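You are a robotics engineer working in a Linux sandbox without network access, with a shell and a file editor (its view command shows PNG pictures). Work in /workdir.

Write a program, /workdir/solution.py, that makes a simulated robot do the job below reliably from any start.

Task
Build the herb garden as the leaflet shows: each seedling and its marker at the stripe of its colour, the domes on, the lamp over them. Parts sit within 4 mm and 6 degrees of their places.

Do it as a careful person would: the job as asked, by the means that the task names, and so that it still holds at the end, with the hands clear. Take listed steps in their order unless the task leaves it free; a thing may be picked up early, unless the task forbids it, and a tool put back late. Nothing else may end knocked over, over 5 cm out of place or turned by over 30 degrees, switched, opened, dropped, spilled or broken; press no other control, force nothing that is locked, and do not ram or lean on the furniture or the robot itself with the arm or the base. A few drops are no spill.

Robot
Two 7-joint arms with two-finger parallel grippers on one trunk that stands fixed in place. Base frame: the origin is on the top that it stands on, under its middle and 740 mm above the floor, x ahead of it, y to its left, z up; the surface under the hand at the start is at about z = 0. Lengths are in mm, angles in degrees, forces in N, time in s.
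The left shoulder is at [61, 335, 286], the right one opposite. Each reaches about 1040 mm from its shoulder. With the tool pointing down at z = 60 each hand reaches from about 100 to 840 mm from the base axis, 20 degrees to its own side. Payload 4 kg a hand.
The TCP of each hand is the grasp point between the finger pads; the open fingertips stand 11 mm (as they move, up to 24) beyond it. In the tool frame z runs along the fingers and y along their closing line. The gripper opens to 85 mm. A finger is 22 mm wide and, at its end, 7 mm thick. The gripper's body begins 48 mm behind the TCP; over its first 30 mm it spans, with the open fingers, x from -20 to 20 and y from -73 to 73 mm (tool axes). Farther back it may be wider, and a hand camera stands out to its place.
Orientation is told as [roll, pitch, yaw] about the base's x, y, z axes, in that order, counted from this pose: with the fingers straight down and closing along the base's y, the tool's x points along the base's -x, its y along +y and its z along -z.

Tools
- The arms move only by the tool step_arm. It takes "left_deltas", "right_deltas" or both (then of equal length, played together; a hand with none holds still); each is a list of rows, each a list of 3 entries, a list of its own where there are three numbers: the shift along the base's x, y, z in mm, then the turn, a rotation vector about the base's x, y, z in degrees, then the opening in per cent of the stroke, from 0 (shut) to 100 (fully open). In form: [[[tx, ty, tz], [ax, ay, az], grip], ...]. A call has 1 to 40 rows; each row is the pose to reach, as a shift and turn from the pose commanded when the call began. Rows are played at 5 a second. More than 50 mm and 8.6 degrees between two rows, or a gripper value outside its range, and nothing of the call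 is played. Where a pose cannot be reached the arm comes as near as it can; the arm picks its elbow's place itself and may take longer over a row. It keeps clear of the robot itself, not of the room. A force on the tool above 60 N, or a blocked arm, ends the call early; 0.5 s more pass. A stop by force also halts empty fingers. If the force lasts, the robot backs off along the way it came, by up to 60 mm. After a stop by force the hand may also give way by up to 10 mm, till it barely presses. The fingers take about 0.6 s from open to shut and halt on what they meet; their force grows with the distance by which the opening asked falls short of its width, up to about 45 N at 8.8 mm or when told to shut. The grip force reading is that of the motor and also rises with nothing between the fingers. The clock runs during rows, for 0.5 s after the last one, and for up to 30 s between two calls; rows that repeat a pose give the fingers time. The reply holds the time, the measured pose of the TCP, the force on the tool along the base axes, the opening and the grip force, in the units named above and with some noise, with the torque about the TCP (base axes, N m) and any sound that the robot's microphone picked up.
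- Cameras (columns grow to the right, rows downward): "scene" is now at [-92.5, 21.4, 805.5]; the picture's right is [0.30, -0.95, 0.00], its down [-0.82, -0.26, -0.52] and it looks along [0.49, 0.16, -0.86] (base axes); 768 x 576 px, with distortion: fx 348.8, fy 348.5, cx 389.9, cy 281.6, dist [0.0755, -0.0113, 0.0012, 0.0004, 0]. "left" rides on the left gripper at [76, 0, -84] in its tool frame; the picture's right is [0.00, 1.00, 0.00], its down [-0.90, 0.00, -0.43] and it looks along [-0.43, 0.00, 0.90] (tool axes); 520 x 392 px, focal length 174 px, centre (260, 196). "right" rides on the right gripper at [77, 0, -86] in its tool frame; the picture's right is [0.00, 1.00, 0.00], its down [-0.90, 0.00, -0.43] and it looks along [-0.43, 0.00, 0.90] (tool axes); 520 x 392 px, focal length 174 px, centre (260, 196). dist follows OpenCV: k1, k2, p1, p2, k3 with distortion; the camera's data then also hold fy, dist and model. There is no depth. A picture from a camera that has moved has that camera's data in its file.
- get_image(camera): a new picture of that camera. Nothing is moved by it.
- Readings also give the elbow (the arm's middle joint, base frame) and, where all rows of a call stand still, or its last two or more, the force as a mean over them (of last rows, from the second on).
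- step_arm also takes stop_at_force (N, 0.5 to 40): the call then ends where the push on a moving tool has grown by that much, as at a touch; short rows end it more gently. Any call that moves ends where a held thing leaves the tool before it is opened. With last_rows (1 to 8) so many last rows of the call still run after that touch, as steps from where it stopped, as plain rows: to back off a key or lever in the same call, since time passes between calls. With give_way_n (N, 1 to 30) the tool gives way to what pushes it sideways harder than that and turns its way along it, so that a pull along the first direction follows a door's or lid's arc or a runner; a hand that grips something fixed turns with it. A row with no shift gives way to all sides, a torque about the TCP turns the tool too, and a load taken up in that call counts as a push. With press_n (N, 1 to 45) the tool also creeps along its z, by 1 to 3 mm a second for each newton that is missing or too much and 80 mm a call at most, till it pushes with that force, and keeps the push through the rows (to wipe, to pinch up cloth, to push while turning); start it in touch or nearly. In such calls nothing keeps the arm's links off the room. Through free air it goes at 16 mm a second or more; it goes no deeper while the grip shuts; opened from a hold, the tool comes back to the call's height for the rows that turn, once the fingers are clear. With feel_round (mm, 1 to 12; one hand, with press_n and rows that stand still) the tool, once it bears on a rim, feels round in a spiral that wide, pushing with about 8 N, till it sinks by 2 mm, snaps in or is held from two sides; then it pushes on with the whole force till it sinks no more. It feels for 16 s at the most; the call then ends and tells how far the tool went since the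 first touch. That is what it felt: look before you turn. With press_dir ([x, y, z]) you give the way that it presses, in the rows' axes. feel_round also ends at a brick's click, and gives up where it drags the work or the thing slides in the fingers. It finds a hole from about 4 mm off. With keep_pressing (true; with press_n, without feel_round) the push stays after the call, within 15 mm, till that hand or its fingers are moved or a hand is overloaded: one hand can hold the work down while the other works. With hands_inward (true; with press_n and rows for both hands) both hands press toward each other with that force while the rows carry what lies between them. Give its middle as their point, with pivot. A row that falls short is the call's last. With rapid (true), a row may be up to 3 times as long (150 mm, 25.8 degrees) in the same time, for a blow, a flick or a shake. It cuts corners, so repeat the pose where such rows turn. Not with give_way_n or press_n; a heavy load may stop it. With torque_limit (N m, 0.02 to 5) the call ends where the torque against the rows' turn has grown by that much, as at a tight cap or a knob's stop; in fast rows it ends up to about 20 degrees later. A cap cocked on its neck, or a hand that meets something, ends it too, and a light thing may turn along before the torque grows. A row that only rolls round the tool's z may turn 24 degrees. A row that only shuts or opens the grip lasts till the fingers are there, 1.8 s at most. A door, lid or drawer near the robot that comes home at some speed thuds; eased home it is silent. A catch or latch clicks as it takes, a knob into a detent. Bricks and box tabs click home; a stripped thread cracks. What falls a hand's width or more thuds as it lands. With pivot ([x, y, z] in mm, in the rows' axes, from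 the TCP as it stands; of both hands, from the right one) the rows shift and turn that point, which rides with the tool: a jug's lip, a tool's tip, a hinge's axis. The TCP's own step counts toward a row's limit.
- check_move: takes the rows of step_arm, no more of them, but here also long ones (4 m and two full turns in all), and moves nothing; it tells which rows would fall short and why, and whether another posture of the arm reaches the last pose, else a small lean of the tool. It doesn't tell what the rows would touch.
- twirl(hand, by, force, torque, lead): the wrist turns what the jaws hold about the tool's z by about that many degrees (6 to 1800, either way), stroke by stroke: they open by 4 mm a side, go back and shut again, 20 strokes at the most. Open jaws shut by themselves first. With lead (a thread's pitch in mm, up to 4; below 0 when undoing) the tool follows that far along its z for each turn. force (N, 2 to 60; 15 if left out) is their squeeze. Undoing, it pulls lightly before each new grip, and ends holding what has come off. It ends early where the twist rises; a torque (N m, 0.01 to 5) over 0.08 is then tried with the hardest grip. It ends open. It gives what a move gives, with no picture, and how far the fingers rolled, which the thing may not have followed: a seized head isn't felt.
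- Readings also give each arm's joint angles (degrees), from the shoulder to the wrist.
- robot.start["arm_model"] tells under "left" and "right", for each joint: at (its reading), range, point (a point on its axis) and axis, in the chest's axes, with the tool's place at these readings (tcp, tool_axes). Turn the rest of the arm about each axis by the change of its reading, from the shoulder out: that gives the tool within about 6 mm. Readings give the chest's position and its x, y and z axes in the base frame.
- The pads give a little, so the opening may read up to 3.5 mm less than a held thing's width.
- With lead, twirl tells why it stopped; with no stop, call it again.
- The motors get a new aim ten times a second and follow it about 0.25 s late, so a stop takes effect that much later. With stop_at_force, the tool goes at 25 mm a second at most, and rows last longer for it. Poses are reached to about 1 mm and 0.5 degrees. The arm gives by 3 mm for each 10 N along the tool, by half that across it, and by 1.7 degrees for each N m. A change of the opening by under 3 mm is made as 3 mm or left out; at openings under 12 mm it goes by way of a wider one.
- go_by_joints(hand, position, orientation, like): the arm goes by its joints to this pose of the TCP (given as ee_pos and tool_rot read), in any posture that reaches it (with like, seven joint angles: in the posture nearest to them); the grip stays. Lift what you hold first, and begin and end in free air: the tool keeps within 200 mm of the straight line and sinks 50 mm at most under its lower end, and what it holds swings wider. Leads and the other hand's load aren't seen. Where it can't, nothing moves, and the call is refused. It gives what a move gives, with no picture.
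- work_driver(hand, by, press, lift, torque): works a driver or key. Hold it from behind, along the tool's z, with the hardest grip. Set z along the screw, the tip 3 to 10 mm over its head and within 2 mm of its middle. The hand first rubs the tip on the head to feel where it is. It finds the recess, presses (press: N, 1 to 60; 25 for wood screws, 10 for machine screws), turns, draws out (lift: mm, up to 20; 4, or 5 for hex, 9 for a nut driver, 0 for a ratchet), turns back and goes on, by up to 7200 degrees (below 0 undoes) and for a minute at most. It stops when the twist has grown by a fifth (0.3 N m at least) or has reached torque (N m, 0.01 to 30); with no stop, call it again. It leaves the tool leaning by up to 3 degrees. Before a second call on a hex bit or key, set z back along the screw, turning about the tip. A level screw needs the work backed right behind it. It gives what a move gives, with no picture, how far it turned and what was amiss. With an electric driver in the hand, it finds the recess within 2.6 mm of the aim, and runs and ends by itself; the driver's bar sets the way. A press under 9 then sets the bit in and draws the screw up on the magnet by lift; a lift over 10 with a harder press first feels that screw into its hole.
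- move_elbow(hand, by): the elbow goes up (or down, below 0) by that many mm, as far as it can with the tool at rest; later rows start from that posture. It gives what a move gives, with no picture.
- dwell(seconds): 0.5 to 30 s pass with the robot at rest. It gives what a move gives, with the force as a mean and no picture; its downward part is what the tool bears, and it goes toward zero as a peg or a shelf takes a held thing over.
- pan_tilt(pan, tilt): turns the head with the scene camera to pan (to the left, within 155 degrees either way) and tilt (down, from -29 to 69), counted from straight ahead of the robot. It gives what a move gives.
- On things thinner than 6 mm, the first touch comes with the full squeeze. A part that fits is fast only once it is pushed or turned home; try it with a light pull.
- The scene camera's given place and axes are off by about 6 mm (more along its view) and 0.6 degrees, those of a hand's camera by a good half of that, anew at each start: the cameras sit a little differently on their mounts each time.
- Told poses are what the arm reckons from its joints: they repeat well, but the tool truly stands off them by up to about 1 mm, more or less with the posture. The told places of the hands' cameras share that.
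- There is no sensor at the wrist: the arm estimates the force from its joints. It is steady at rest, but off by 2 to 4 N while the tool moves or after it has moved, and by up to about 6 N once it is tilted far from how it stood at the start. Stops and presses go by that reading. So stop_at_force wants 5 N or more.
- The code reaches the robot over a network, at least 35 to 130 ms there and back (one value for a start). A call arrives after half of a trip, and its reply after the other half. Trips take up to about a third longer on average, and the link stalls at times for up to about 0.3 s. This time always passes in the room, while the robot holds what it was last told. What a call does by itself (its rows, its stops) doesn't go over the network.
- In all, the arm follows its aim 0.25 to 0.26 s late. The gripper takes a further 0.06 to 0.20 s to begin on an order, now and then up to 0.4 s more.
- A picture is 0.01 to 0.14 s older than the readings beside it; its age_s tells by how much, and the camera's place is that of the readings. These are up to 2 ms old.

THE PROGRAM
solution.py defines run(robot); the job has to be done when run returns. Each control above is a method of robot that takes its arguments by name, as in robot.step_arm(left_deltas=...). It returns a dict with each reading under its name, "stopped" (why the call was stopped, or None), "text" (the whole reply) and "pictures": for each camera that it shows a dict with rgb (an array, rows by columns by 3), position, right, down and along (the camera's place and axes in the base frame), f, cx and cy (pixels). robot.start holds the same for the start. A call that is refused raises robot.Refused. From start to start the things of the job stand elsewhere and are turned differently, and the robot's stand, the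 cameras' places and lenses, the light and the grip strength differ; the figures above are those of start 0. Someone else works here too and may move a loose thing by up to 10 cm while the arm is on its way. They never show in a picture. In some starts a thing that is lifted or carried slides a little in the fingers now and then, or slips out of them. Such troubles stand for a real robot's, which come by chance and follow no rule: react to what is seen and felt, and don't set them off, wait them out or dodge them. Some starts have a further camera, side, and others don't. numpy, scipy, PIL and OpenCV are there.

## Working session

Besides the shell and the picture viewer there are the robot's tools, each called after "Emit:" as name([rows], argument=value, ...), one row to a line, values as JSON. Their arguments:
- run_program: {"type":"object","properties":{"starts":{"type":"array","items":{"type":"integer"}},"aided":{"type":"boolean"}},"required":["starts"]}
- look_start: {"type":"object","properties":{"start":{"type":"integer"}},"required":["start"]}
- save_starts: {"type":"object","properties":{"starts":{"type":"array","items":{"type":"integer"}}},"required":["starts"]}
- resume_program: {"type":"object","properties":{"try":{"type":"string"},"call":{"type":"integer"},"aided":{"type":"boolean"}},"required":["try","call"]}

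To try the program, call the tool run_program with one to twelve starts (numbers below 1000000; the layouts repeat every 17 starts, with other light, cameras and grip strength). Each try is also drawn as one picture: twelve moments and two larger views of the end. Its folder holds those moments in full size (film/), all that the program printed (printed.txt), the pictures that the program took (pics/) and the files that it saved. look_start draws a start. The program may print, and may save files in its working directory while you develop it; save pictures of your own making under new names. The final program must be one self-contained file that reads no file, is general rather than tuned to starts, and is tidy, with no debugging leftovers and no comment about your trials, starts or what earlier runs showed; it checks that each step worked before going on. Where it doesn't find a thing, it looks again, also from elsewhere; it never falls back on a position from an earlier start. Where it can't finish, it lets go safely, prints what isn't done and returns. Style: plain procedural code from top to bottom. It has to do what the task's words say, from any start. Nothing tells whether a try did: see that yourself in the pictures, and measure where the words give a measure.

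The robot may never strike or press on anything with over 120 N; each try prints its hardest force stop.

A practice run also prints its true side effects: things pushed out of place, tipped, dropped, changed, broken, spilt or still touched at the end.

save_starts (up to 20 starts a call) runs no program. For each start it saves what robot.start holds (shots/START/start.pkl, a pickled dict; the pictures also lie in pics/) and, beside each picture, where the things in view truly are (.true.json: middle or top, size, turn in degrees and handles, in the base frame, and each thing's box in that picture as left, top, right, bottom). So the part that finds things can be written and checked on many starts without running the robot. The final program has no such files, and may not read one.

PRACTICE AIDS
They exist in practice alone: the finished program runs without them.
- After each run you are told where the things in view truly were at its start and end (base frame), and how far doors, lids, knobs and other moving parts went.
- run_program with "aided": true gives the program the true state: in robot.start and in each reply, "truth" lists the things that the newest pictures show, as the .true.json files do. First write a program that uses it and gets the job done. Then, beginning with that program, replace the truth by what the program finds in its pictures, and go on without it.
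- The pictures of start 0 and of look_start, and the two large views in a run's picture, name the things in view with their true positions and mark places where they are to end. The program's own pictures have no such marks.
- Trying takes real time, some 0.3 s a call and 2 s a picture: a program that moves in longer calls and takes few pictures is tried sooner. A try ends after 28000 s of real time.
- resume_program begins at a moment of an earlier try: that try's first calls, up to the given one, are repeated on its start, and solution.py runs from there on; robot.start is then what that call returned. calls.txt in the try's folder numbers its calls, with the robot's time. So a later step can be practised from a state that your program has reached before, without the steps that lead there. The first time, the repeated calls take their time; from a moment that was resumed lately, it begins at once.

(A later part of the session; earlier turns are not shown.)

View /workdir/tmp/m0.png

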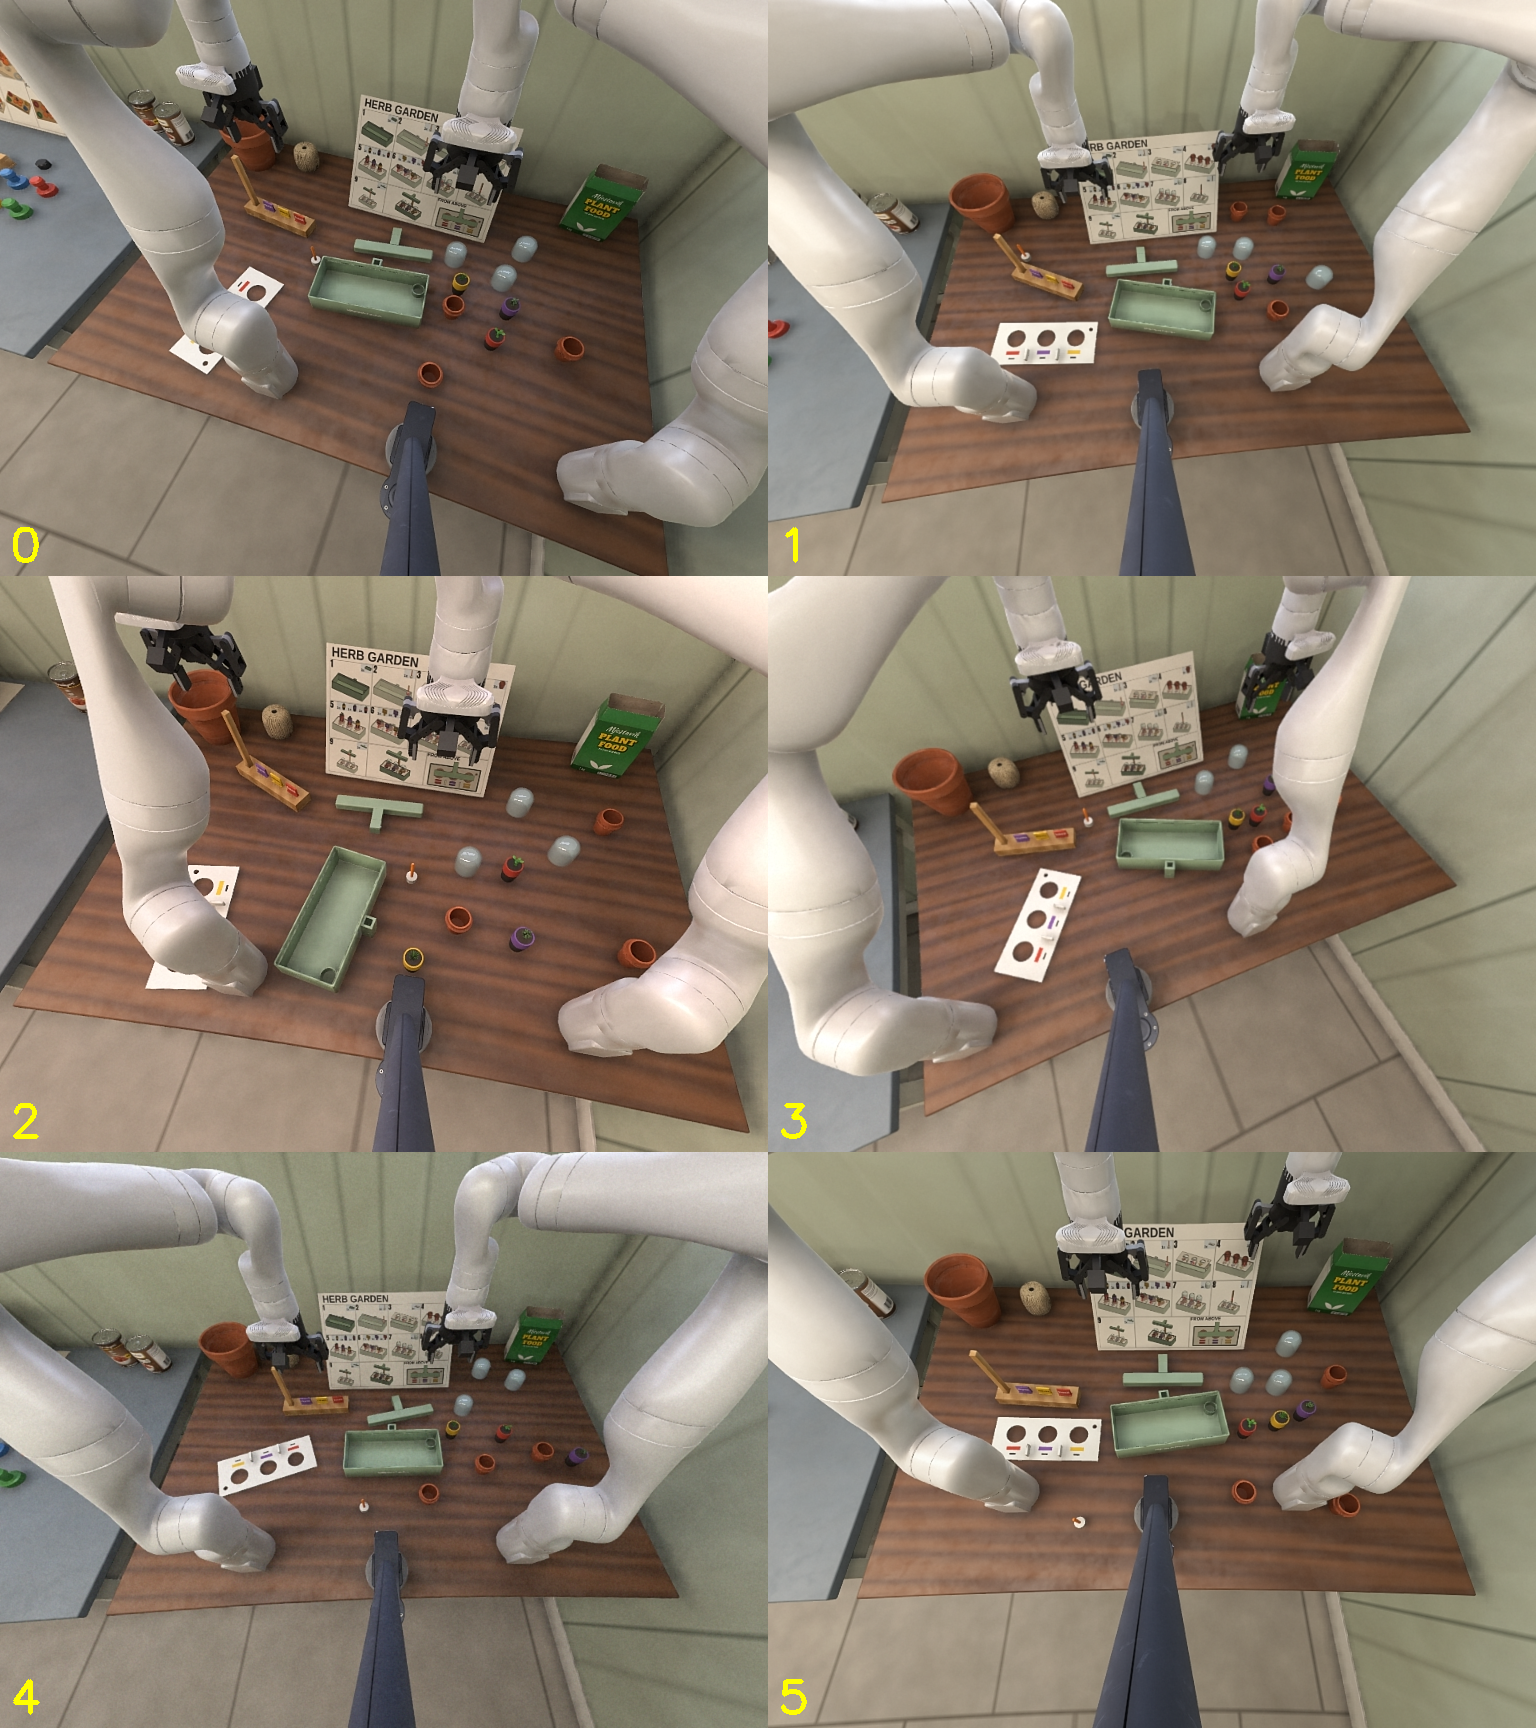

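View /workdir/tmp/m1.png

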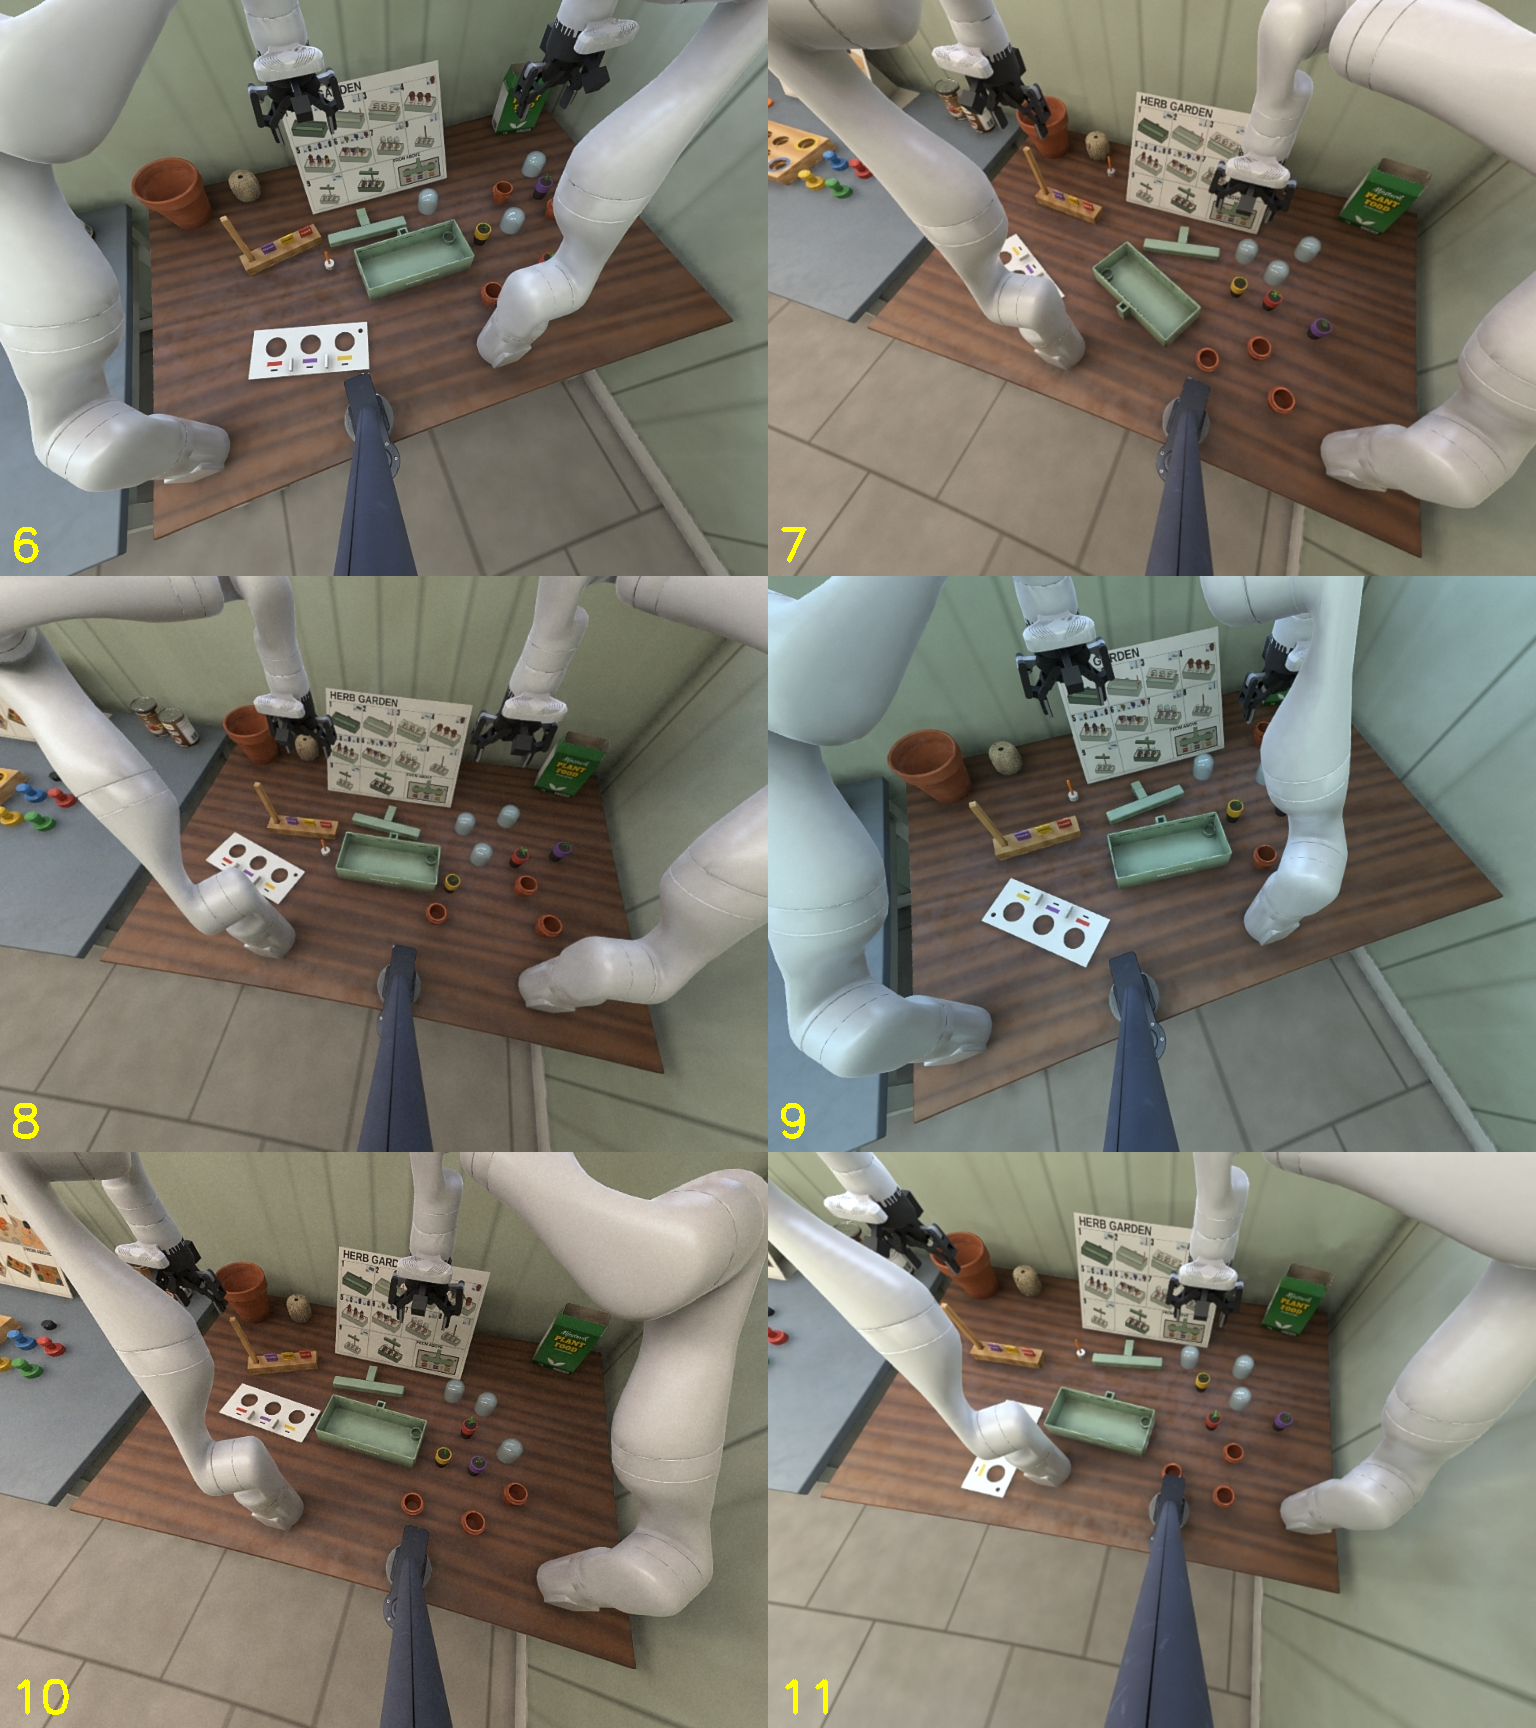

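View /workdir/tmp/m2.png

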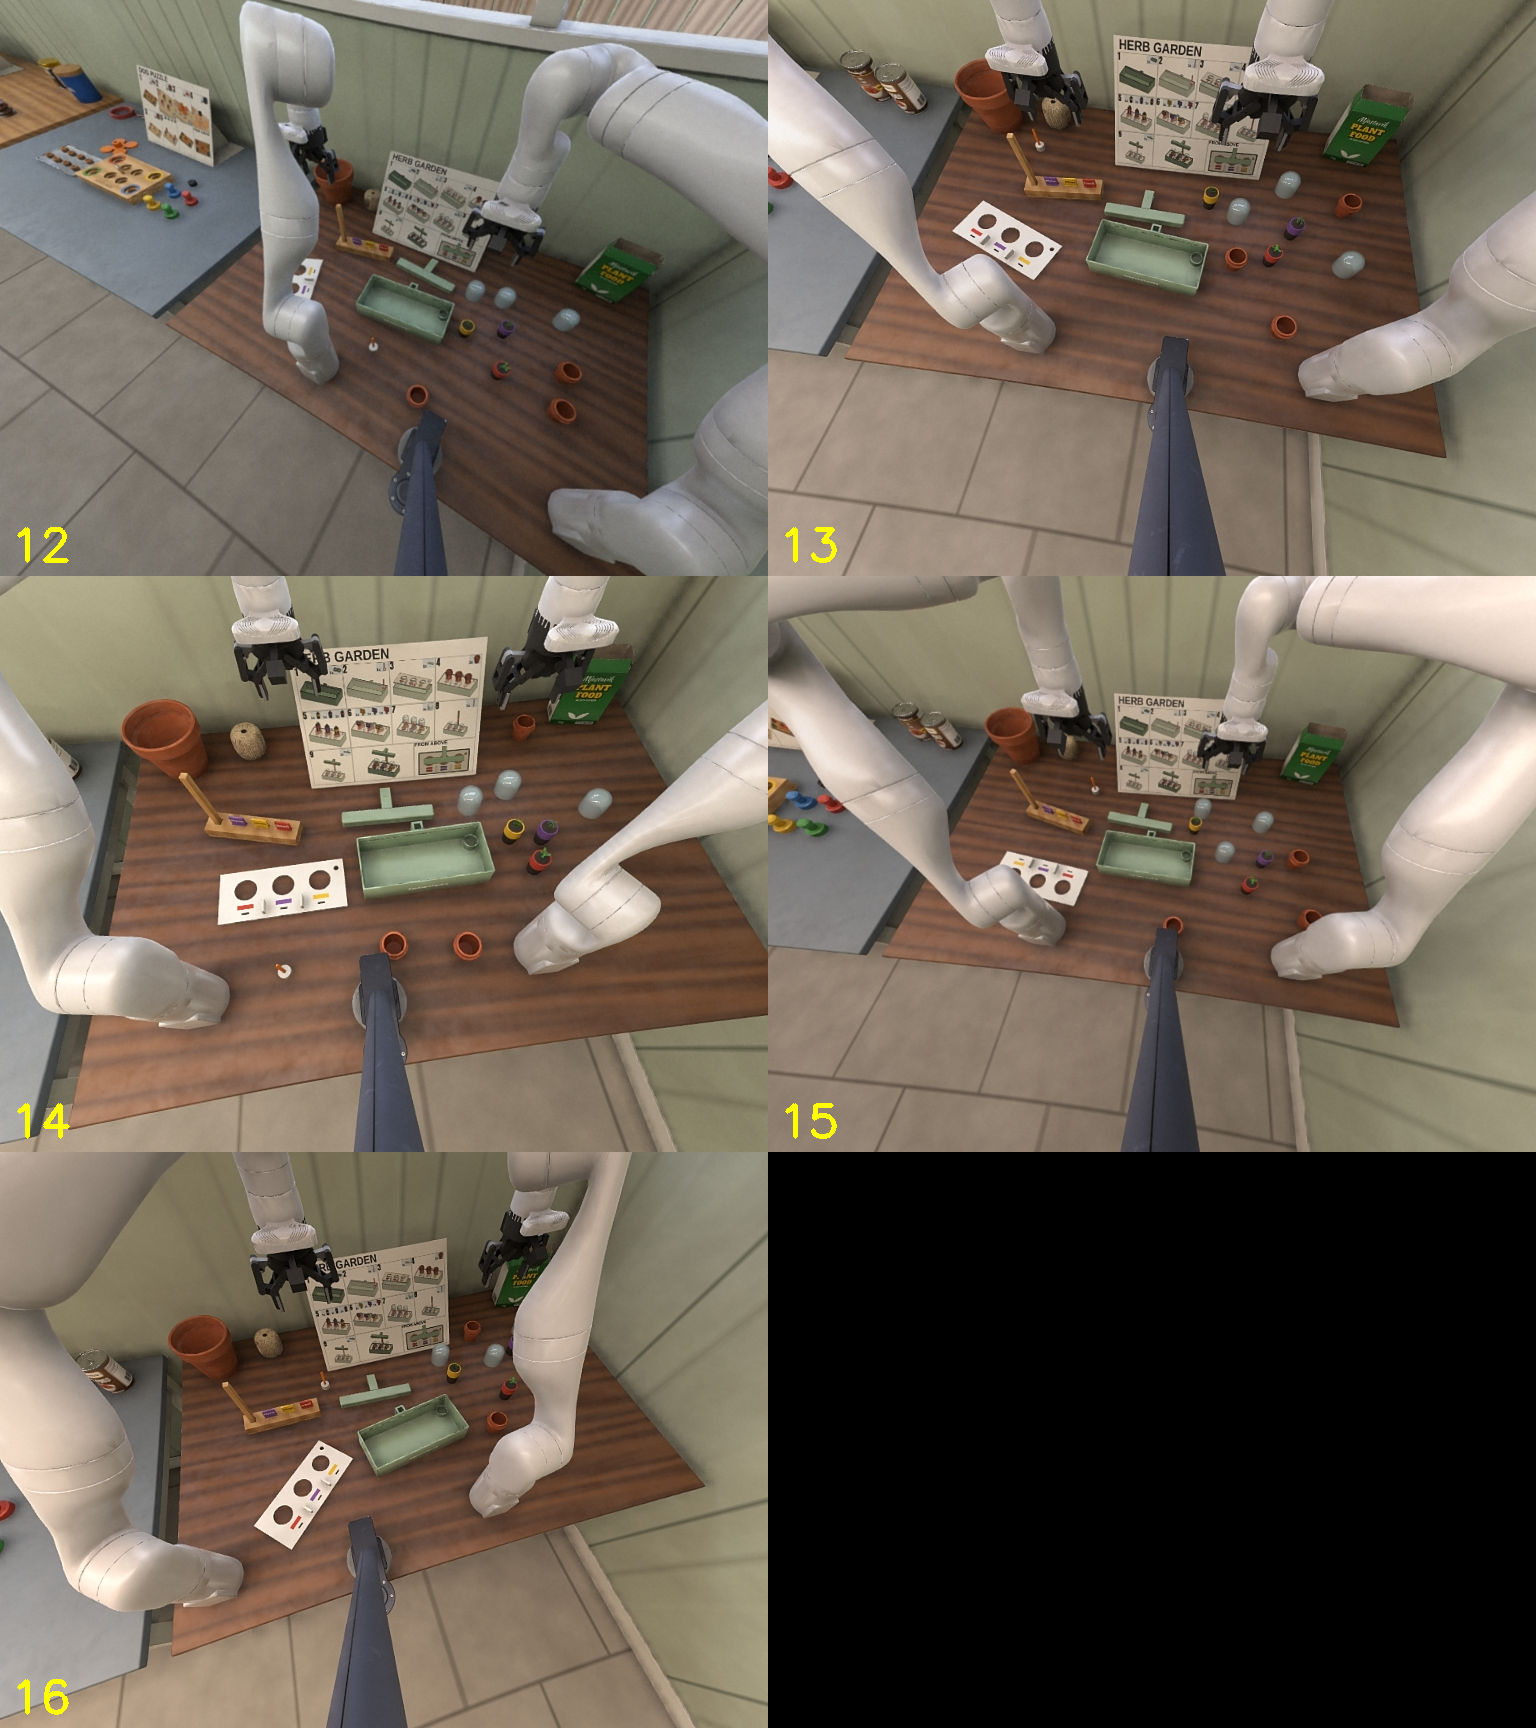

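Emit:
look_start(start=1)

```text
t: 0.0
left_ee_pos: [445.3, 114.0, 290.0]
left_tool_rot: [0.0, 0.0, 0.0]
left_wrist_force: [0.0, 0.0, 0.0]
left_moment: [0.0, 0.0, 0.0]
left_grip_width: 85.2
left_gripper_force: 0.1
left_joint angles: [5.8, 22.9, -34.4, 85.2, 13.1, 75.9, 138.7]
left_elbow: [220.1, 320.2, 674.9]
right_ee_pos: [476.3, -261.6, 306.9]
right_tool_rot: [0.0, 0.0, 0.1]
right_wrist_force: [0.0, 0.0, 0.0]
right_moment: [0.0, 0.0, 0.0]
right_grip_width: 85.2
right_gripper_force: 0.0
right_joint angles: [-34.8, 32.9, -73.9, 86.1, 31.7, 84.6, 140.5]
right_elbow: [238.0, -466.1, 641.9]
chest position: [0.0, -0.1, 285.8]
chest axes: [[1.0, 0.0004, 0.0], [-0.0004, 1.0, 0.0], [0.0, 0.0, 1.0]]
head pan, tilt: [-6.1, 60.7]
pictures: runs/002_start1/pics/000_scene.png, runs/002_start1/pics/000_right.png, runs/002_start1/pics/000_left.png, runs/002_start1/pics/000_side.png
```

View /workdir/runs/002_start1/pics/000_side.png

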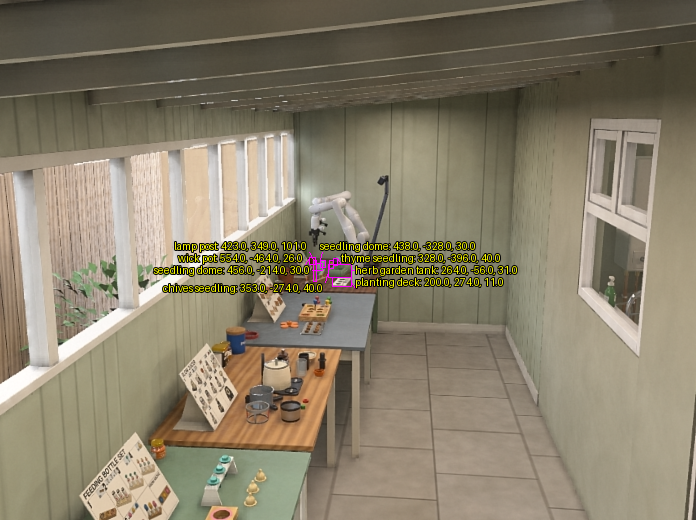

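```bash
cd /workdir; cat > geo.py <<'EOF'
import numpy as np, cv2, json, pickle
def cam_of(p):
    R=np.array([p['right'],p['down'],p['along']],float)
    K=np.array([[p['f'],0,p['cx']],[0,p.get('fy',p['f']),p['cy']],[0,0,1]],float)
    return np.array(p['position'],float),R,K,np.array(p.get('dist',np.zeros(5)),float)
def ray(p,uv):
    c,R,K,d=cam_of(p)
    n=cv2.undistortPoints(np.array(uv,float).reshape(-1,1,2),K,d).reshape(-1,2)
    return c,np.c_[n,np.ones(len(n))]@R
def at_z(p,uv,z):
    c,r=ray(p,uv); return c+r*((z-c[2])/r[:,2])[:,None]
def proj(p,X):
    c,R,K,d=cam_of(p)
    Y=(np.array(X,float).reshape(-1,3)-c)@R.T
    return cv2.projectPoints(Y,np.zeros(3),np.zeros(3),K,d)[0].reshape(-1,2)
def tri(ps,uvs):
    A=np.zeros((3,3));b=np.zeros(3)
    for p,uv in zip(ps,uvs):
        c,r=ray(p,[uv]); r=r[0]/np.linalg.norm(r[0]); M=np.eye(3)-np.outer(r,r); A+=M;b+=M@c
    return np.linalg.solve(A,b)
EOF
python3 -c "
from geo import *
s=pickle.load(open('shots/1/start.pkl','rb'))
p=s['pictures']['scene']
print(at_z(p,[[321,243],[451,232]],0))
print(ray(p,[[449,131]]))
for i in range(17):
    s=pickle.load(open(f'shots/{i}/start.pkl','rb'))
    print(i,{k:(np.round(v['position']),v['f'],v['rgb'].shape,v.get('dist')) for k,v in s['pictures'].items() if k!='scene'}, s['pictures']['scene']['f'],s['pictures']['scene']['position'])
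"
```

```text
[[ 525.5617045   153.68224334    0.        ]
 [ 525.28846982 -278.44869973    0.        ]]
(array([-91.7,  -7.4, 803.5]), array([[ 0.89161144, -0.28776327, -0.63166809]]))
0 {'right': (array([298.,  29., 455.]), 174.0, (392, 520, 3), None), 'left': (array([349., 462., 416.]), 174.0, (392, 520, 3), None)} 348.8 [-92.5  21.4 805.5]
1 {'right': (array([ 399., -262.,  393.]), 174.0, (392, 520, 3), None), 'left': (array([369., 114., 376.]), 174.0, (392, 520, 3), None), 'side': (array([-352., 5948., 1370.]), 691.0, (520, 696, 3), array([ 0.0766, -0.0131,  0.0005,  0.0011,  0.    ]))} 302.1 [-91.7  -7.4 803.5]
2 {'right': (array([300.,  -6., 422.]), 174.0, (392, 520, 3), None), 'left': (array([392., 416., 427.]), 174.0, (392, 520, 3), None)} 388.0 [-91.7  10.2 803.7]
3 {'right': (array([ 372., -519.,  377.]), 174.0, (392, 520, 3), None), 'left': (array([378., -59., 457.]), 174.0, (392, 520, 3), None)} 324.9 [-98.3 -24.6 801.3]
4 {'right': (array([ 353., -164.,  385.]), 174.0, (392, 520, 3), None), 'left': (array([340., 195., 374.]), 174.0, (392, 520, 3), None), 'side': (array([ 121., 5508., 1309.]), 691.0, (520, 696, 3), array([ 0.0766, -0.0131,  0.0005,  0.0011,  0.    ]))} 289.0 [-89.   -1.7 805.8]
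5 {'right': (array([ 409., -245.,  391.]), 174.0, (392, 520, 3), None), 'left': (array([289.,  84., 414.]), 174.0, (392, 520, 3), None)} 327.5 [-1.020e+02 -5.000e-01  7.945e+02]
6 {'right': (array([ 317., -500.,  432.]), 174.0, (392, 520, 3), None), 'left': (array([381., -46., 458.]), 174.0, (392, 520, 3), None), 'side': (array([ 366., 5134., 1391.]), 691.0, (520, 696, 3), array([ 0.0766, -0.0131,  0.0005,  0.0011,  0.    ]))} 348.6 [-96.4 -21.5 801.9]
7 {'right': (array([298.,  19., 386.]), 174.0, (392, 520, 3), None), 'left': (array([306., 497., 445.]), 174.0, (392, 520, 3), None)} 326.0 [-96.7  23.3 802.2]
8 {'right': (array([ 362., -136.,  432.]), 174.0, (392, 520, 3), None), 'left': (array([376., 302., 373.]), 174.0, (392, 520, 3), None)} 302.6 [-92.9  11.5 802.9]
9 {'right': (array([ 326., -432.,  376.]), 174.0, (392, 520, 3), None), 'left': (array([379., -57., 458.]), 174.0, (392, 520, 3), None)} 355.6 [-96.9 -21.9 801.6]
10 {'right': (array([376.,  84., 408.]), 174.0, (392, 520, 3), None), 'left': (array([355., 617., 349.]), 174.0, (392, 520, 3), None), 'side': (array([ 477., 5480., 1365.]), 691.0, (520, 696, 3), array([ 0.0766, -0.0131,  0.0005,  0.0011,  0.    ]))} 313.7 [-93.5  16.7 803.3]
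11 {'right': (array([300.,   4., 387.]), 174.0, (392, 520, 3), None), 'left': (array([345., 623., 372.]), 174.0, (392, 520, 3), None)} 296.3 [-102.9   10.5  794.5]
12 {'right': (array([298.,  32., 430.]), 174.0, (392, 520, 3), None), 'left': (array([396., 583., 376.]), 174.0, (392, 520, 3), None)} 281.5 [-93.4  36.3 811.1]
13 {'right': (array([291., -76., 445.]), 174.0, (392, 520, 3), None), 'left': (array([371., 308., 369.]), 174.0, (392, 520, 3), None), 'side': (array([-582., 5775., 1377.]), 691.0, (520, 696, 3), array([ 0.0766, -0.0131,  0.0005,  0.0011,  0.    ]))} 338.6 [-99.5   9.5 796.9]
14 {'right': (array([ 357., -327.,  394.]), 174.0, (392, 520, 3), None), 'left': (array([459.,  90., 376.]), 174.0, (392, 520, 3), None)} 383.8 [-95.1  -9.3 800.5]
15 {'right': (array([373., -96., 365.]), 174.0, (392, 520, 3), None), 'left': (array([317., 239., 427.]), 174.0, (392, 520, 3), None)} 277.8 [-94.4   7.5 800.9]
16 {'right': (array([ 428., -487.,  378.]), 174.0, (392, 520, 3), None), 'left': (array([384.,  -4., 457.]), 174.0, (392, 520, 3), None)} 310.1 [-95.8 -18.5 801.6]
```

```bash
cd /workdir; cat > xlib.py <<'EOF'
import numpy as np, cv2, pickle, time
from scipy.spatial.transform import Rotation as Rot
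R0=np.diag([-1.,1.,-1.])
S={}
def rpy(r,p,y): return Rot.from_euler('xyz',[r,p,y],degrees=True).as_matrix()@R0
def init(robot):
    S['robot']=robot; S['last']=robot.start; S['n']=0
    for h in('left','right'):
        S[h]=[np.array(robot.start[h+'_ee_pos']),rpy(*robot.start[h+'_tool_rot']),min(100,robot.start[h+'_grip_width']/.85)]
def sync(h):
    S[h][0]=np.array(S['last'][h+'_ee_pos']); S[h][1]=rpy(*S['last'][h+'_tool_rot'])
def move(h,p=None,R=None,g=None,step=40,astep=8,hold=0,**kw):
    p0,Ra,g0=S[h]
    p=p0 if p is None else np.array(p,float); R=Ra if R is None else R; g=g0 if g is None else g
    rv=Rot.from_matrix(R@Ra.T).as_rotvec(degrees=True); d=p-p0
    n=max(1,int(np.ceil(max(np.linalg.norm(d)/step,np.linalg.norm(rv)/astep))))
    rows=[[list(d*i/n),list(rv*i/n),g] for i in range(1,n+1)]
    rows+= [rows[-1]]*hold
    r=S['robot'].step_arm(**{h+'_deltas':rows},**kw); S['last']=r
    S[h]=[p,R,g]
    err=np.array(r[h+'_ee_pos'])-p; ae=Rot.from_matrix(rpy(*r[h+'_tool_rot'])@R.T).as_rotvec(degrees=True)
    print(h,'t',r['t'],'to',np.round(p,1),'err',np.round(err,1),np.round(ae,1),'F',r[h+'_wrist_force'],'w',r[h+'_grip_width'],r[h+'_gripper_force'],r[h+'_joint angles'],r['stopped'],list(r.get('pictures',{})))
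    if r['stopped'] or np.linalg.norm(err)>5: sync(h); print(r['text'])
    return r
def snap(cam,tag):
    r=S['robot'].get_image(camera=cam)
    p=r['pictures'][cam]
    pickle.dump({'pic':p,'read':{k:v for k,v in r.items() if k!='pictures'}},open(f'v_{S["n"]:03d}_{tag}.pkl','wb')); S['n']+=1
    return r
CAM=np.array([76.5,0,-85.])
def cam_to(h,c,R,**kw): return move(h,np.array(c)-R@CAM,R,**kw)
EOF
cat xlib.py > solution.py; cat >> solution.py <<'EOF'
def run(robot):
    init(robot)
    print(robot.start.keys()); print(robot.start.get('truth'))
    move('right',[400,-450,350])
    R=rpy(0,-20,0)
    n=np.array([-.7,0,.714]); up=np.array([.714,0,.7])
    for v in (250,150,70):
        for y in ((90,-10,-110,-210) if v!=150 else (-210,-110,-10,90)):
            c=np.array([525,y,0])+up*(v+25)+n*165
            cam_to('left',c,R)
            r=snap('left','leaf')
    print(r.keys()); print(r['text']); print(r.get('truth'))
    move('left',[400,300,350],rpy(0,0,0))
    snap('scene','scene')
EOF
```

```text
(no output)
```

Emit:
run_program(starts=[1], aided=true)

```text
start 1: the program ran to its end; ended at 23 s after 27 calls; force stops 0; side effects: none; picture: runs/003_start1/film.png
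truly, at the start (base frame, mm): herb garden tank middle [264.0, -56.0, 31.0], turned -104.0 degrees; water level float middle [487.0, 355.0, 37.0], turned 94.0 degrees; planting deck middle [200.0, 274.0, 11.0], turned -96.0 degrees; wick pot middle [215.0, -367.0, 26.0], turned -67.0 degrees; basil seedling middle [285.0, -283.0, 40.0], turned -118.0 degrees; basil marker middle [353.0, 212.0, 33.0], turned -117.0 degrees; seedling dome middle [456.0, -214.0, 30.0], turned -97.0 degrees; wick pot middle [586.0, -346.0, 26.0], turned 109.0 degrees; thyme seedling middle [328.0, -396.0, 40.0], turned -28.0 degrees; thyme marker middle [401.0, 305.0, 33.0], turned -117.0 degrees; seedling dome middle [438.0, -328.0, 30.0], turned -83.0 degrees; wick pot middle [554.0, -464.0, 26.0], turned 124.0 degrees; chives seedling middle [353.0, -274.0, 40.0], turned -18.0 degrees; chives marker middle [377.0, 259.0, 33.0], turned -117.0 degrees; seedling dome middle [312.0, -522.0, 30.0], turned -121.0 degrees; lamp post middle [423.0, 349.0, 101.0], turned -117.0 degrees
truly, at the end (base frame, mm): herb garden tank middle [264.0, -56.0, 31.0], turned -104.0 degrees; water level float middle [487.0, 355.0, 37.0], turned 94.0 degrees; planting deck middle [200.0, 274.0, 11.0], turned -96.0 degrees; wick pot middle [215.0, -367.0, 26.0], turned -67.0 degrees; basil seedling middle [285.0, -283.0, 40.0], turned -118.0 degrees; basil marker middle [353.0, 212.0, 33.0], turned -117.0 degrees; seedling dome middle [456.0, -214.0, 30.0], turned -97.0 degrees; wick pot middle [586.0, -346.0, 26.0], turned 109.0 degrees; thyme seedling middle [328.0, -396.0, 40.0], turned -28.0 degrees; thyme marker middle [401.0, 305.0, 33.0], turned -117.0 degrees; seedling dome middle [438.0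, -328.0, 30.0], turned -83.0 degrees; wick pot middle [554.0, -464.0, 26.0], turned 124.0 degrees; chives seedling middle [353.0, -274.0, 40.0], turned -18.0 degrees; chives marker middle [377.0, 259.0, 33.0], turned -117.0 degrees; seedling dome middle [312.0, -522.0, 30.0], turned -121.0 degrees; lamp post middle [423.0, 349.0, 101.0], turned -117.0 degrees
5, -17.8, 38.0, 34.0, 70.4, 116.6] None []
dict_keys(['stopped', 'text', 'taken', 'truth', 'pictures'])
taken
[{'name': 'herb garden tank', 'centre': [264.0, -56.0, 31.0], 'size': [280.0, 150.0, 62.0], 'yaw': -104.0, 'tilt': 0, 'foot_top_z': [0.0, 62.0]}, {'name': 'water level float', 'centre': [487.0, 355.0, 37.0], 'size': [25.0, 25.0, 74.0], 'yaw': 94.0, 'tilt': 0, 'foot_top_z': [0.0, 74.0]}, {'name': 'planting deck', 'centre': [200.0, 274.0, 11.0], 'size': [270.0, 115.0, 22.0], 'yaw': -96.0, 'tilt': 0, 'foot_top_z': [0.0, 22.0]}, {'name': 'wick pot', 'centre': [215.0, -367.0, 26.0], 'size': [56.0, 56.0, 52.0], 'yaw': -67.0, 'tilt': 0, 'foot_top_z': [0.0, 52.0]}, {'name': 'basil seedling', 'centre': [285.0, -283.0, 40.0], 'size': [38.0, 38.0, 80.0], 'yaw': -118.0, 'tilt': 0, 'foot_top_z': [0.0, 80.0]}, {'name': 'basil marker', 'centre': [353.0, 212.0, 33.0], 'size': [34.0, 10.0, 50.0], 'yaw': -117.0, 'tilt': 0, 'foot_top_z': [8.0, 58.0]}, {'name': 'seedling dome', 'centre': [456.0, -214.0, 30.0], 'size': [57.0, 57.0, 59.0], 'yaw': -97.0, 'tilt': 0, 'foot_top_z': [0.0, 59.0]}, {'name': 'wick pot', 'centre': [586.0, -346.0, 26.0], 'size': [56.0, 56.0, 52.0], 'yaw': 109.0, 'tilt': 0, 'foot_top_z': [0.0, 52.0]}, {'name': 'thyme seedling', 'centre': [328.0, -396.0, 40.0], 'size': [38.0, 38.0, 80.0], 'yaw': -28.0, 'tilt': 0, 'foot_top_z': [0.0, 80.0]}, {'name': 'thyme marker', 'centre': [401.0, 305.0, 33.0], 'size': [34.0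, 10.0, 50.0], 'yaw': -117.0, 'tilt': 0, 'foot_top_z': [8.0, 58.0]}, {'name': 'seedling dome', 'centre': [438.0, -328.0, 30.0], 'size': [57.0, 57.0, 59.0], 'yaw': -83.0, 'tilt': 0, 'foot_top_z': [0.0, 59.0]}, {'name': 'wick pot', 'centre': [554.0, -464.0, 26.0], 'size': [56.0, 56.0, 52.0], 'yaw': 124.0, 'tilt': 0, 'foot_top_z': [0.0, 52.0]}, {'name': 'chives seedling', 'centre': [353.0, -274.0, 40.0], 'size': [38.0, 38.0, 80.0], 'yaw': -18.0, 'tilt': 0, 'foot_top_z': [0.0, 80.0]}, {'name': 'chives marker', 'centre': [377.0, 259.0, 33.0], 'size': [34.0, 10.0, 50.0], 'yaw': -117.0, 'tilt': 0, 'foot_top_z': [8.0, 58.0]}, {'name': 'seedling dome', 'centre': [312.0, -522.0, 30.0], 'size': [57.0, 57.0, 59.0], 'yaw': -121.0, 'tilt': 0, 'foot_top_z': [0.0, 59.0]}, {'name': 'lamp post', 'centre': [423.0, 349.0, 101.0], 'size': [14.0, 14.0, 190.0], 'yaw': -117.0, 'tilt': 0, 'foot_top_z': [6.0, 196.0]}]
left t 23.1 to [400. 300. 350.] err [-0.8  0.3 -0.4] [-0.2  0.1  0.1] F [0.0, -0.9, -1.0] w 85.2 0.0 [-17.2, 5.2, -24.0, 93.7, 1.9, 81.6, 172.9] None []
```

```bash
cd /workdir; ls runs/003_start1 runs/003_start1/*/; cut -c1-260 runs/003_start1/printed.txt; cat runs/003_start1/calls.txt | head
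```

```text
runs/003_start1:
calls.txt
film
film.png
pics
printed.txt
solution.py
v_000_leaf.pkl
v_001_leaf.pkl
v_002_leaf.pkl
v_003_leaf.pkl
v_004_leaf.pkl
v_005_leaf.pkl
v_006_leaf.pkl
v_007_leaf.pkl
v_008_leaf.pkl
v_009_leaf.pkl
v_010_leaf.pkl
v_011_leaf.pkl
v_012_scene.pkl

runs/003_start1/film/:
00_0s.png
01_6s.png
02_6s.png
03_11s.png
04_11s.png
05_17s.png
06_17s.png
07_23s.png
08_23s.png
09_23s.png
10_23s.png
11_23s.png

runs/003_start1/pics/:
000_left.json
000_left.png
000_right.json
000_right.png
000_scene.json
000_scene.png
000_side.json
000_side.png
003_left.json
003_left.png
005_left.json
005_left.png
008_left.json
008_left.png
010_left.json
010_left.png
012_left.json
012_left.png
015_left.json
015_left.png
017_left.json
017_left.png
019_left.json
019_left.png
021_left.json
021_left.png
024_left.json
024_left.png
026_left.json
026_left.png
028_left.json
028_left.png
031_scene.json
031_scene.png
dict_keys(['stopped', 'text', 't', 'left_ee_pos', 'left_tool_rot', 'left_wrist_force', 'left_moment', 'left_grip_width', 'left_gripper_force', 'left_joint angles', 'left_elbow', 'right_ee_pos', 'right_tool_rot', 'right_wrist_force', 'right_moment', 'right_grip
[{'name': 'herb garden tank', 'centre': [264.0, -56.0, 31.0], 'size': [280.0, 150.0, 62.0], 'yaw': -104.0, 'tilt': 0, 'foot_top_z': [0.0, 62.0]}, {'name': 'water level float', 'centre': [487.0, 355.0, 37.0], 'size': [25.0, 25.0, 74.0], 'yaw': 94.0, 'tilt': 0, 
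right t 1.8 to [ 400. -450.  350.] err [-0.4 -0.4 -0.3] [ 0.2 -0.2  0. ] F [0.5, -0.1, 0.4] w 85.2 0.1 [-76.6, 32.2, -93.6, 90.0, 32.0, 91.7, 163.7] None []
left t 3.7 to [706.8  90.  256.6] err [ 0.6 -0.6  1.8] [ 0.  -0.   0.1] F [-3.5, 3.2, 2.5] w 85.6 0.4 [12.6, 44.7, -26.5, 56.1, 30.6, 66.5, 142.1] None []
left t 4.9 to [706.8 -10.  256.6] err [-0.  -0.1  0.3] [ 0.2 -0.1  0.2] F [-4.1, 2.3, 1.4] w 85.2 0.2 [24.8, 52.4, -24.3, 39.9, 32.4, 75.1, 138.0] None []
left t 6.3 to [ 706.8 -110.   256.6] err [-1.6 11.8 -0.7] [-0.1 -0.3 -0. ] F [-3.4, 3.5, -0.3] w 85.2 0.1 [38.3, 69.1, -21.3, 1.2, 33.6, 93.5, 143.8] None []
t: 6.3
left_ee_pos: [705.2, -98.2, 255.9]
left_tool_rot: [-0.1, -20.3, 0.0]
left_wrist_force: [-3.4, 3.5, -0.3]
left_moment: [-0.3, -0.43, -0.08]
left_grip_width: 85.2
left_gripper_force: 0.1
left_joint angles: [38.3, 69.1, -21.3, 1.2, 33.6, 93.5, 143.8]
left_elbow: [372.0, 92.2, 438.1]
left hand out of reach, approached as far as the arm can: row 3 (row 3: joint 4 at its end (1 is at the shoulder); short by 12.0 mm and 0.0 degrees)
right_ee_pos: [399.6, -450.4, 349.7]
right_tool_rot: [0.0, 0.0, 0.0]
right_wrist_force: [0.1, 0.0, 0.2]
right_moment: [0.05, 0.07, 0.19]
right_grip_width: 85.2
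right_gripper_force: 0.1
right_joint angles: [-76.3, 32.1, -93.4, 89.9, 32.1, 91.8, 163.5]
right_elbow: [100.0, -545.2, 646.1]
left joints allow a turn about the tool's z of: [30.0, -310.0]
chest position: [0.0, -0.1, 285.8]
chest axes: [[1.0, -0.0001, 0.0], [0.0001, 1.0, 0.0], [0.0, 0.0, 1.0]]
head pan, tilt: [-6.1, 60.7]
left t 7.3 to [ 706.8 -210.   256.6] err [ -2.7 107.6  -0.9] [-0.3 -0.5  0.1] F [-1.7, 2.0, 0.3] w 85.2 0.0 [38.6, 69.2, -21.1, 1.1, 33.6, 93.3, 143.4] None []
t: 7.3
left_ee_pos: [704.1, -102.4, 255.7]
left_tool_rot: [-0.3, -20.5, 0.2]
left_wrist_force: [-1.7, 2.0, 0.3]
left_moment: [-0.22, -0.41, -0.14]
left_grip_width: 85.2
left_gripper_force: 0.0
left_joint angles: [38.6, 69.2, -21.1, 1.1, 33.6, 93.3, 143.4]
left_elbow: [370.1, 90.1, 437.0]
left hand out of reach, approached as far as the arm can: row 1 (row 1: joint 4 at its end (1 is at the shoulder); short by 33.0 mm and 0.0 degrees)
right_ee_pos: [399.6, -450.3, 349.7]
right_tool_rot: [0.0, 0.0, 0.1]
right_wrist_force: [0.2, -0.1, 0.2]
right_moment: [0.06, 0.09, 0.19]
right_grip_width: 85.2
right_gripper_force: 0.1
right_joint angles: [-76.3, 32.1, -93.4, 89.9, 32.1, 91.9, 163.5]
right_elbow: [100.0, -545.2, 646.1]
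left joints allow a turn about the tool's z of: [30.0, -310.0]
chest position: [0.0, -0.1, 285.8]
chest axes: [[1.0, 0.0, 0.0], [0.0, 1.0, 0.0], [0.0, 0.0, 1.0]]
head pan, tilt: [-6.1, 60.7]
left t 9.1 to [ 635.4 -210.   186.6] err [ 5.3 10.8  5.6] [-0.2 -0.5 -0.5] F [-2.5, 1.6, -1.2] w 85.2 0.0 [47.8, 73.9, -18.0, 2.3, 32.8, 89.8, 133.7] None []
t: 9.1
left_ee_pos: [640.7, -199.2, 192.2]
left_tool_rot: [-0.2, -20.5, -0.4]
left_wrist_force: [-2.5, 1.6, -1.2]
left_moment: [-0.18, -0.53, 0.24]
left_grip_width: 85.2
left_gripper_force: 0.0
left_joint angles: [47.8, 73.9, -18.0, 2.3, 32.8, 89.8, 133.7]
left_elbow: [336.1, 35.1, 404.9]
left hand out of reach, approached as far as the arm can: row 4 (row 4: joint 4 at its end (1 is at the shoulder); short by 12.0 mm and 0.0 degrees)
right_ee_pos: [399.7, -450.2, 349.7]
right_tool_rot: [0.0, 0.0, 0.1]
right_wrist_force: [0.2, 0.0, 0.2]
right_moment: [0.04, 0.07, 0.19]
right_grip_width: 85.2
right_gripper_force: 0.0
right_joint angles: [-76.2, 32.1, -93.4, 89.9, 32.1, 91.8, 163.5]
right_elbow: [100.0, -545.2, 646.1]
left joints allow a turn about the tool's z of: [40.0, -310.0]
chest position: [0.0, -0.1, 285.8]
chest axes: [[1.0, 0.0, 0.0], [0.0, 1.0, 0.0], [0.0, 0.0, 1.0]]
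head pan, tilt: [-6.1, 60.7]
left t 11.5 to [ 635.4 -110.   186.6] err [-0.1 -1.1 -1.1] [-0.2  0.2  0.1] F [-2.2, -0.1, -0.6] w 85.2 0.1 [36.1, 54.7, -19.8, 47.6, 32.8, 67.8, 124.4] None []
left t 12.8 to [635.4 -10.  186.6] err [-0.1 -0.7 -0. ] [-0.2  0.1  0.1] F [-2.8, 1.5, -1.0] w 85.2 0.2 [25.4, 45.1, -21.1, 67.8, 32.7, 56.9, 125.9] None []
left t 14.1 to [635.4  90.  186.6] err [-0.4 -0.8 -0.1] [-0.2  0.1  0.1] F [-0.9, 1.5, -1.4] w 85.2 0.0 [13.8, 38.7, -22.9, 80.8, 32.2, 49.1, 131.4] None []
left t 15.1 to [578.3  90.  130.6] err [ 0.2 -0.7  0.4] [-0.1 -0.1  0.2] F [-3.0, 0.5, -0.5] w 85.2 0.0 [18.0, 36.8, -18.7, 95.9, 37.4, 36.9, 120.3] None []
left t 17.0 to [578.3 -10.  130.6] err [-0.5 -0.3 -0.3] [-0.1  0.2  0.2] F [-3.5, 0.8, -0.6] w 85.2 0.0 [29.2, 42.8, -17.6, 83.3, 35.9, 45.1, 115.6] None []
left t 18.2 to [ 578.3 -110.   130.6] err [-0.3  0.  -1.3] [0.1 0.2 0.2] F [-2.0, 1.9, -1.4] w 85.2 0.0 [38.5, 51.3, -17.8, 65.5, 35.1, 55.8, 113.6] None []
left t 19.4 to [ 578.3 -210.   130.6] err [ 0.4 -0.5  0.3] [-0.   0.3  0.3] F [-1.6, 1.4, 0.2] w 85.2 0.1 [47.5, 63.5, -17.8, 38.0, 34.0, 70.4, 116.6] None []
dict_keys(['stopped', 'text', 'taken', 'truth', 'pictures'])
taken
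[{'name': 'herb garden tank', 'centre': [264.0, -56.0, 31.0], 'size': [280.0, 150.0, 62.0], 'yaw': -104.0, 'tilt': 0, 'foot_top_z': [0.0, 62.0]}, {'name': 'water level float', 'centre': [487.0, 355.0, 37.0], 'size': [25.0, 25.0, 74.0], 'yaw': 94.0, 'tilt': 0, 
left t 23.1 to [400. 300. 350.] err [-0.8  0.3 -0.4] [-0.2  0.1  0.1] F [0.0, -0.9, -1.0] w 85.2 0.0 [-17.2, 5.2, -24.0, 93.7, 1.9, 81.6, 172.9] None []
1 1.8 s step_arm
2 3.7 s step_arm
3 3.8 s get_image
4 4.9 s step_arm
5 4.9 s get_image
6 6.3 s step_arm
7 6.4 s get_image
8 7.3 s step_arm
9 7.3 s get_image
10 9.1 s step_arm
```

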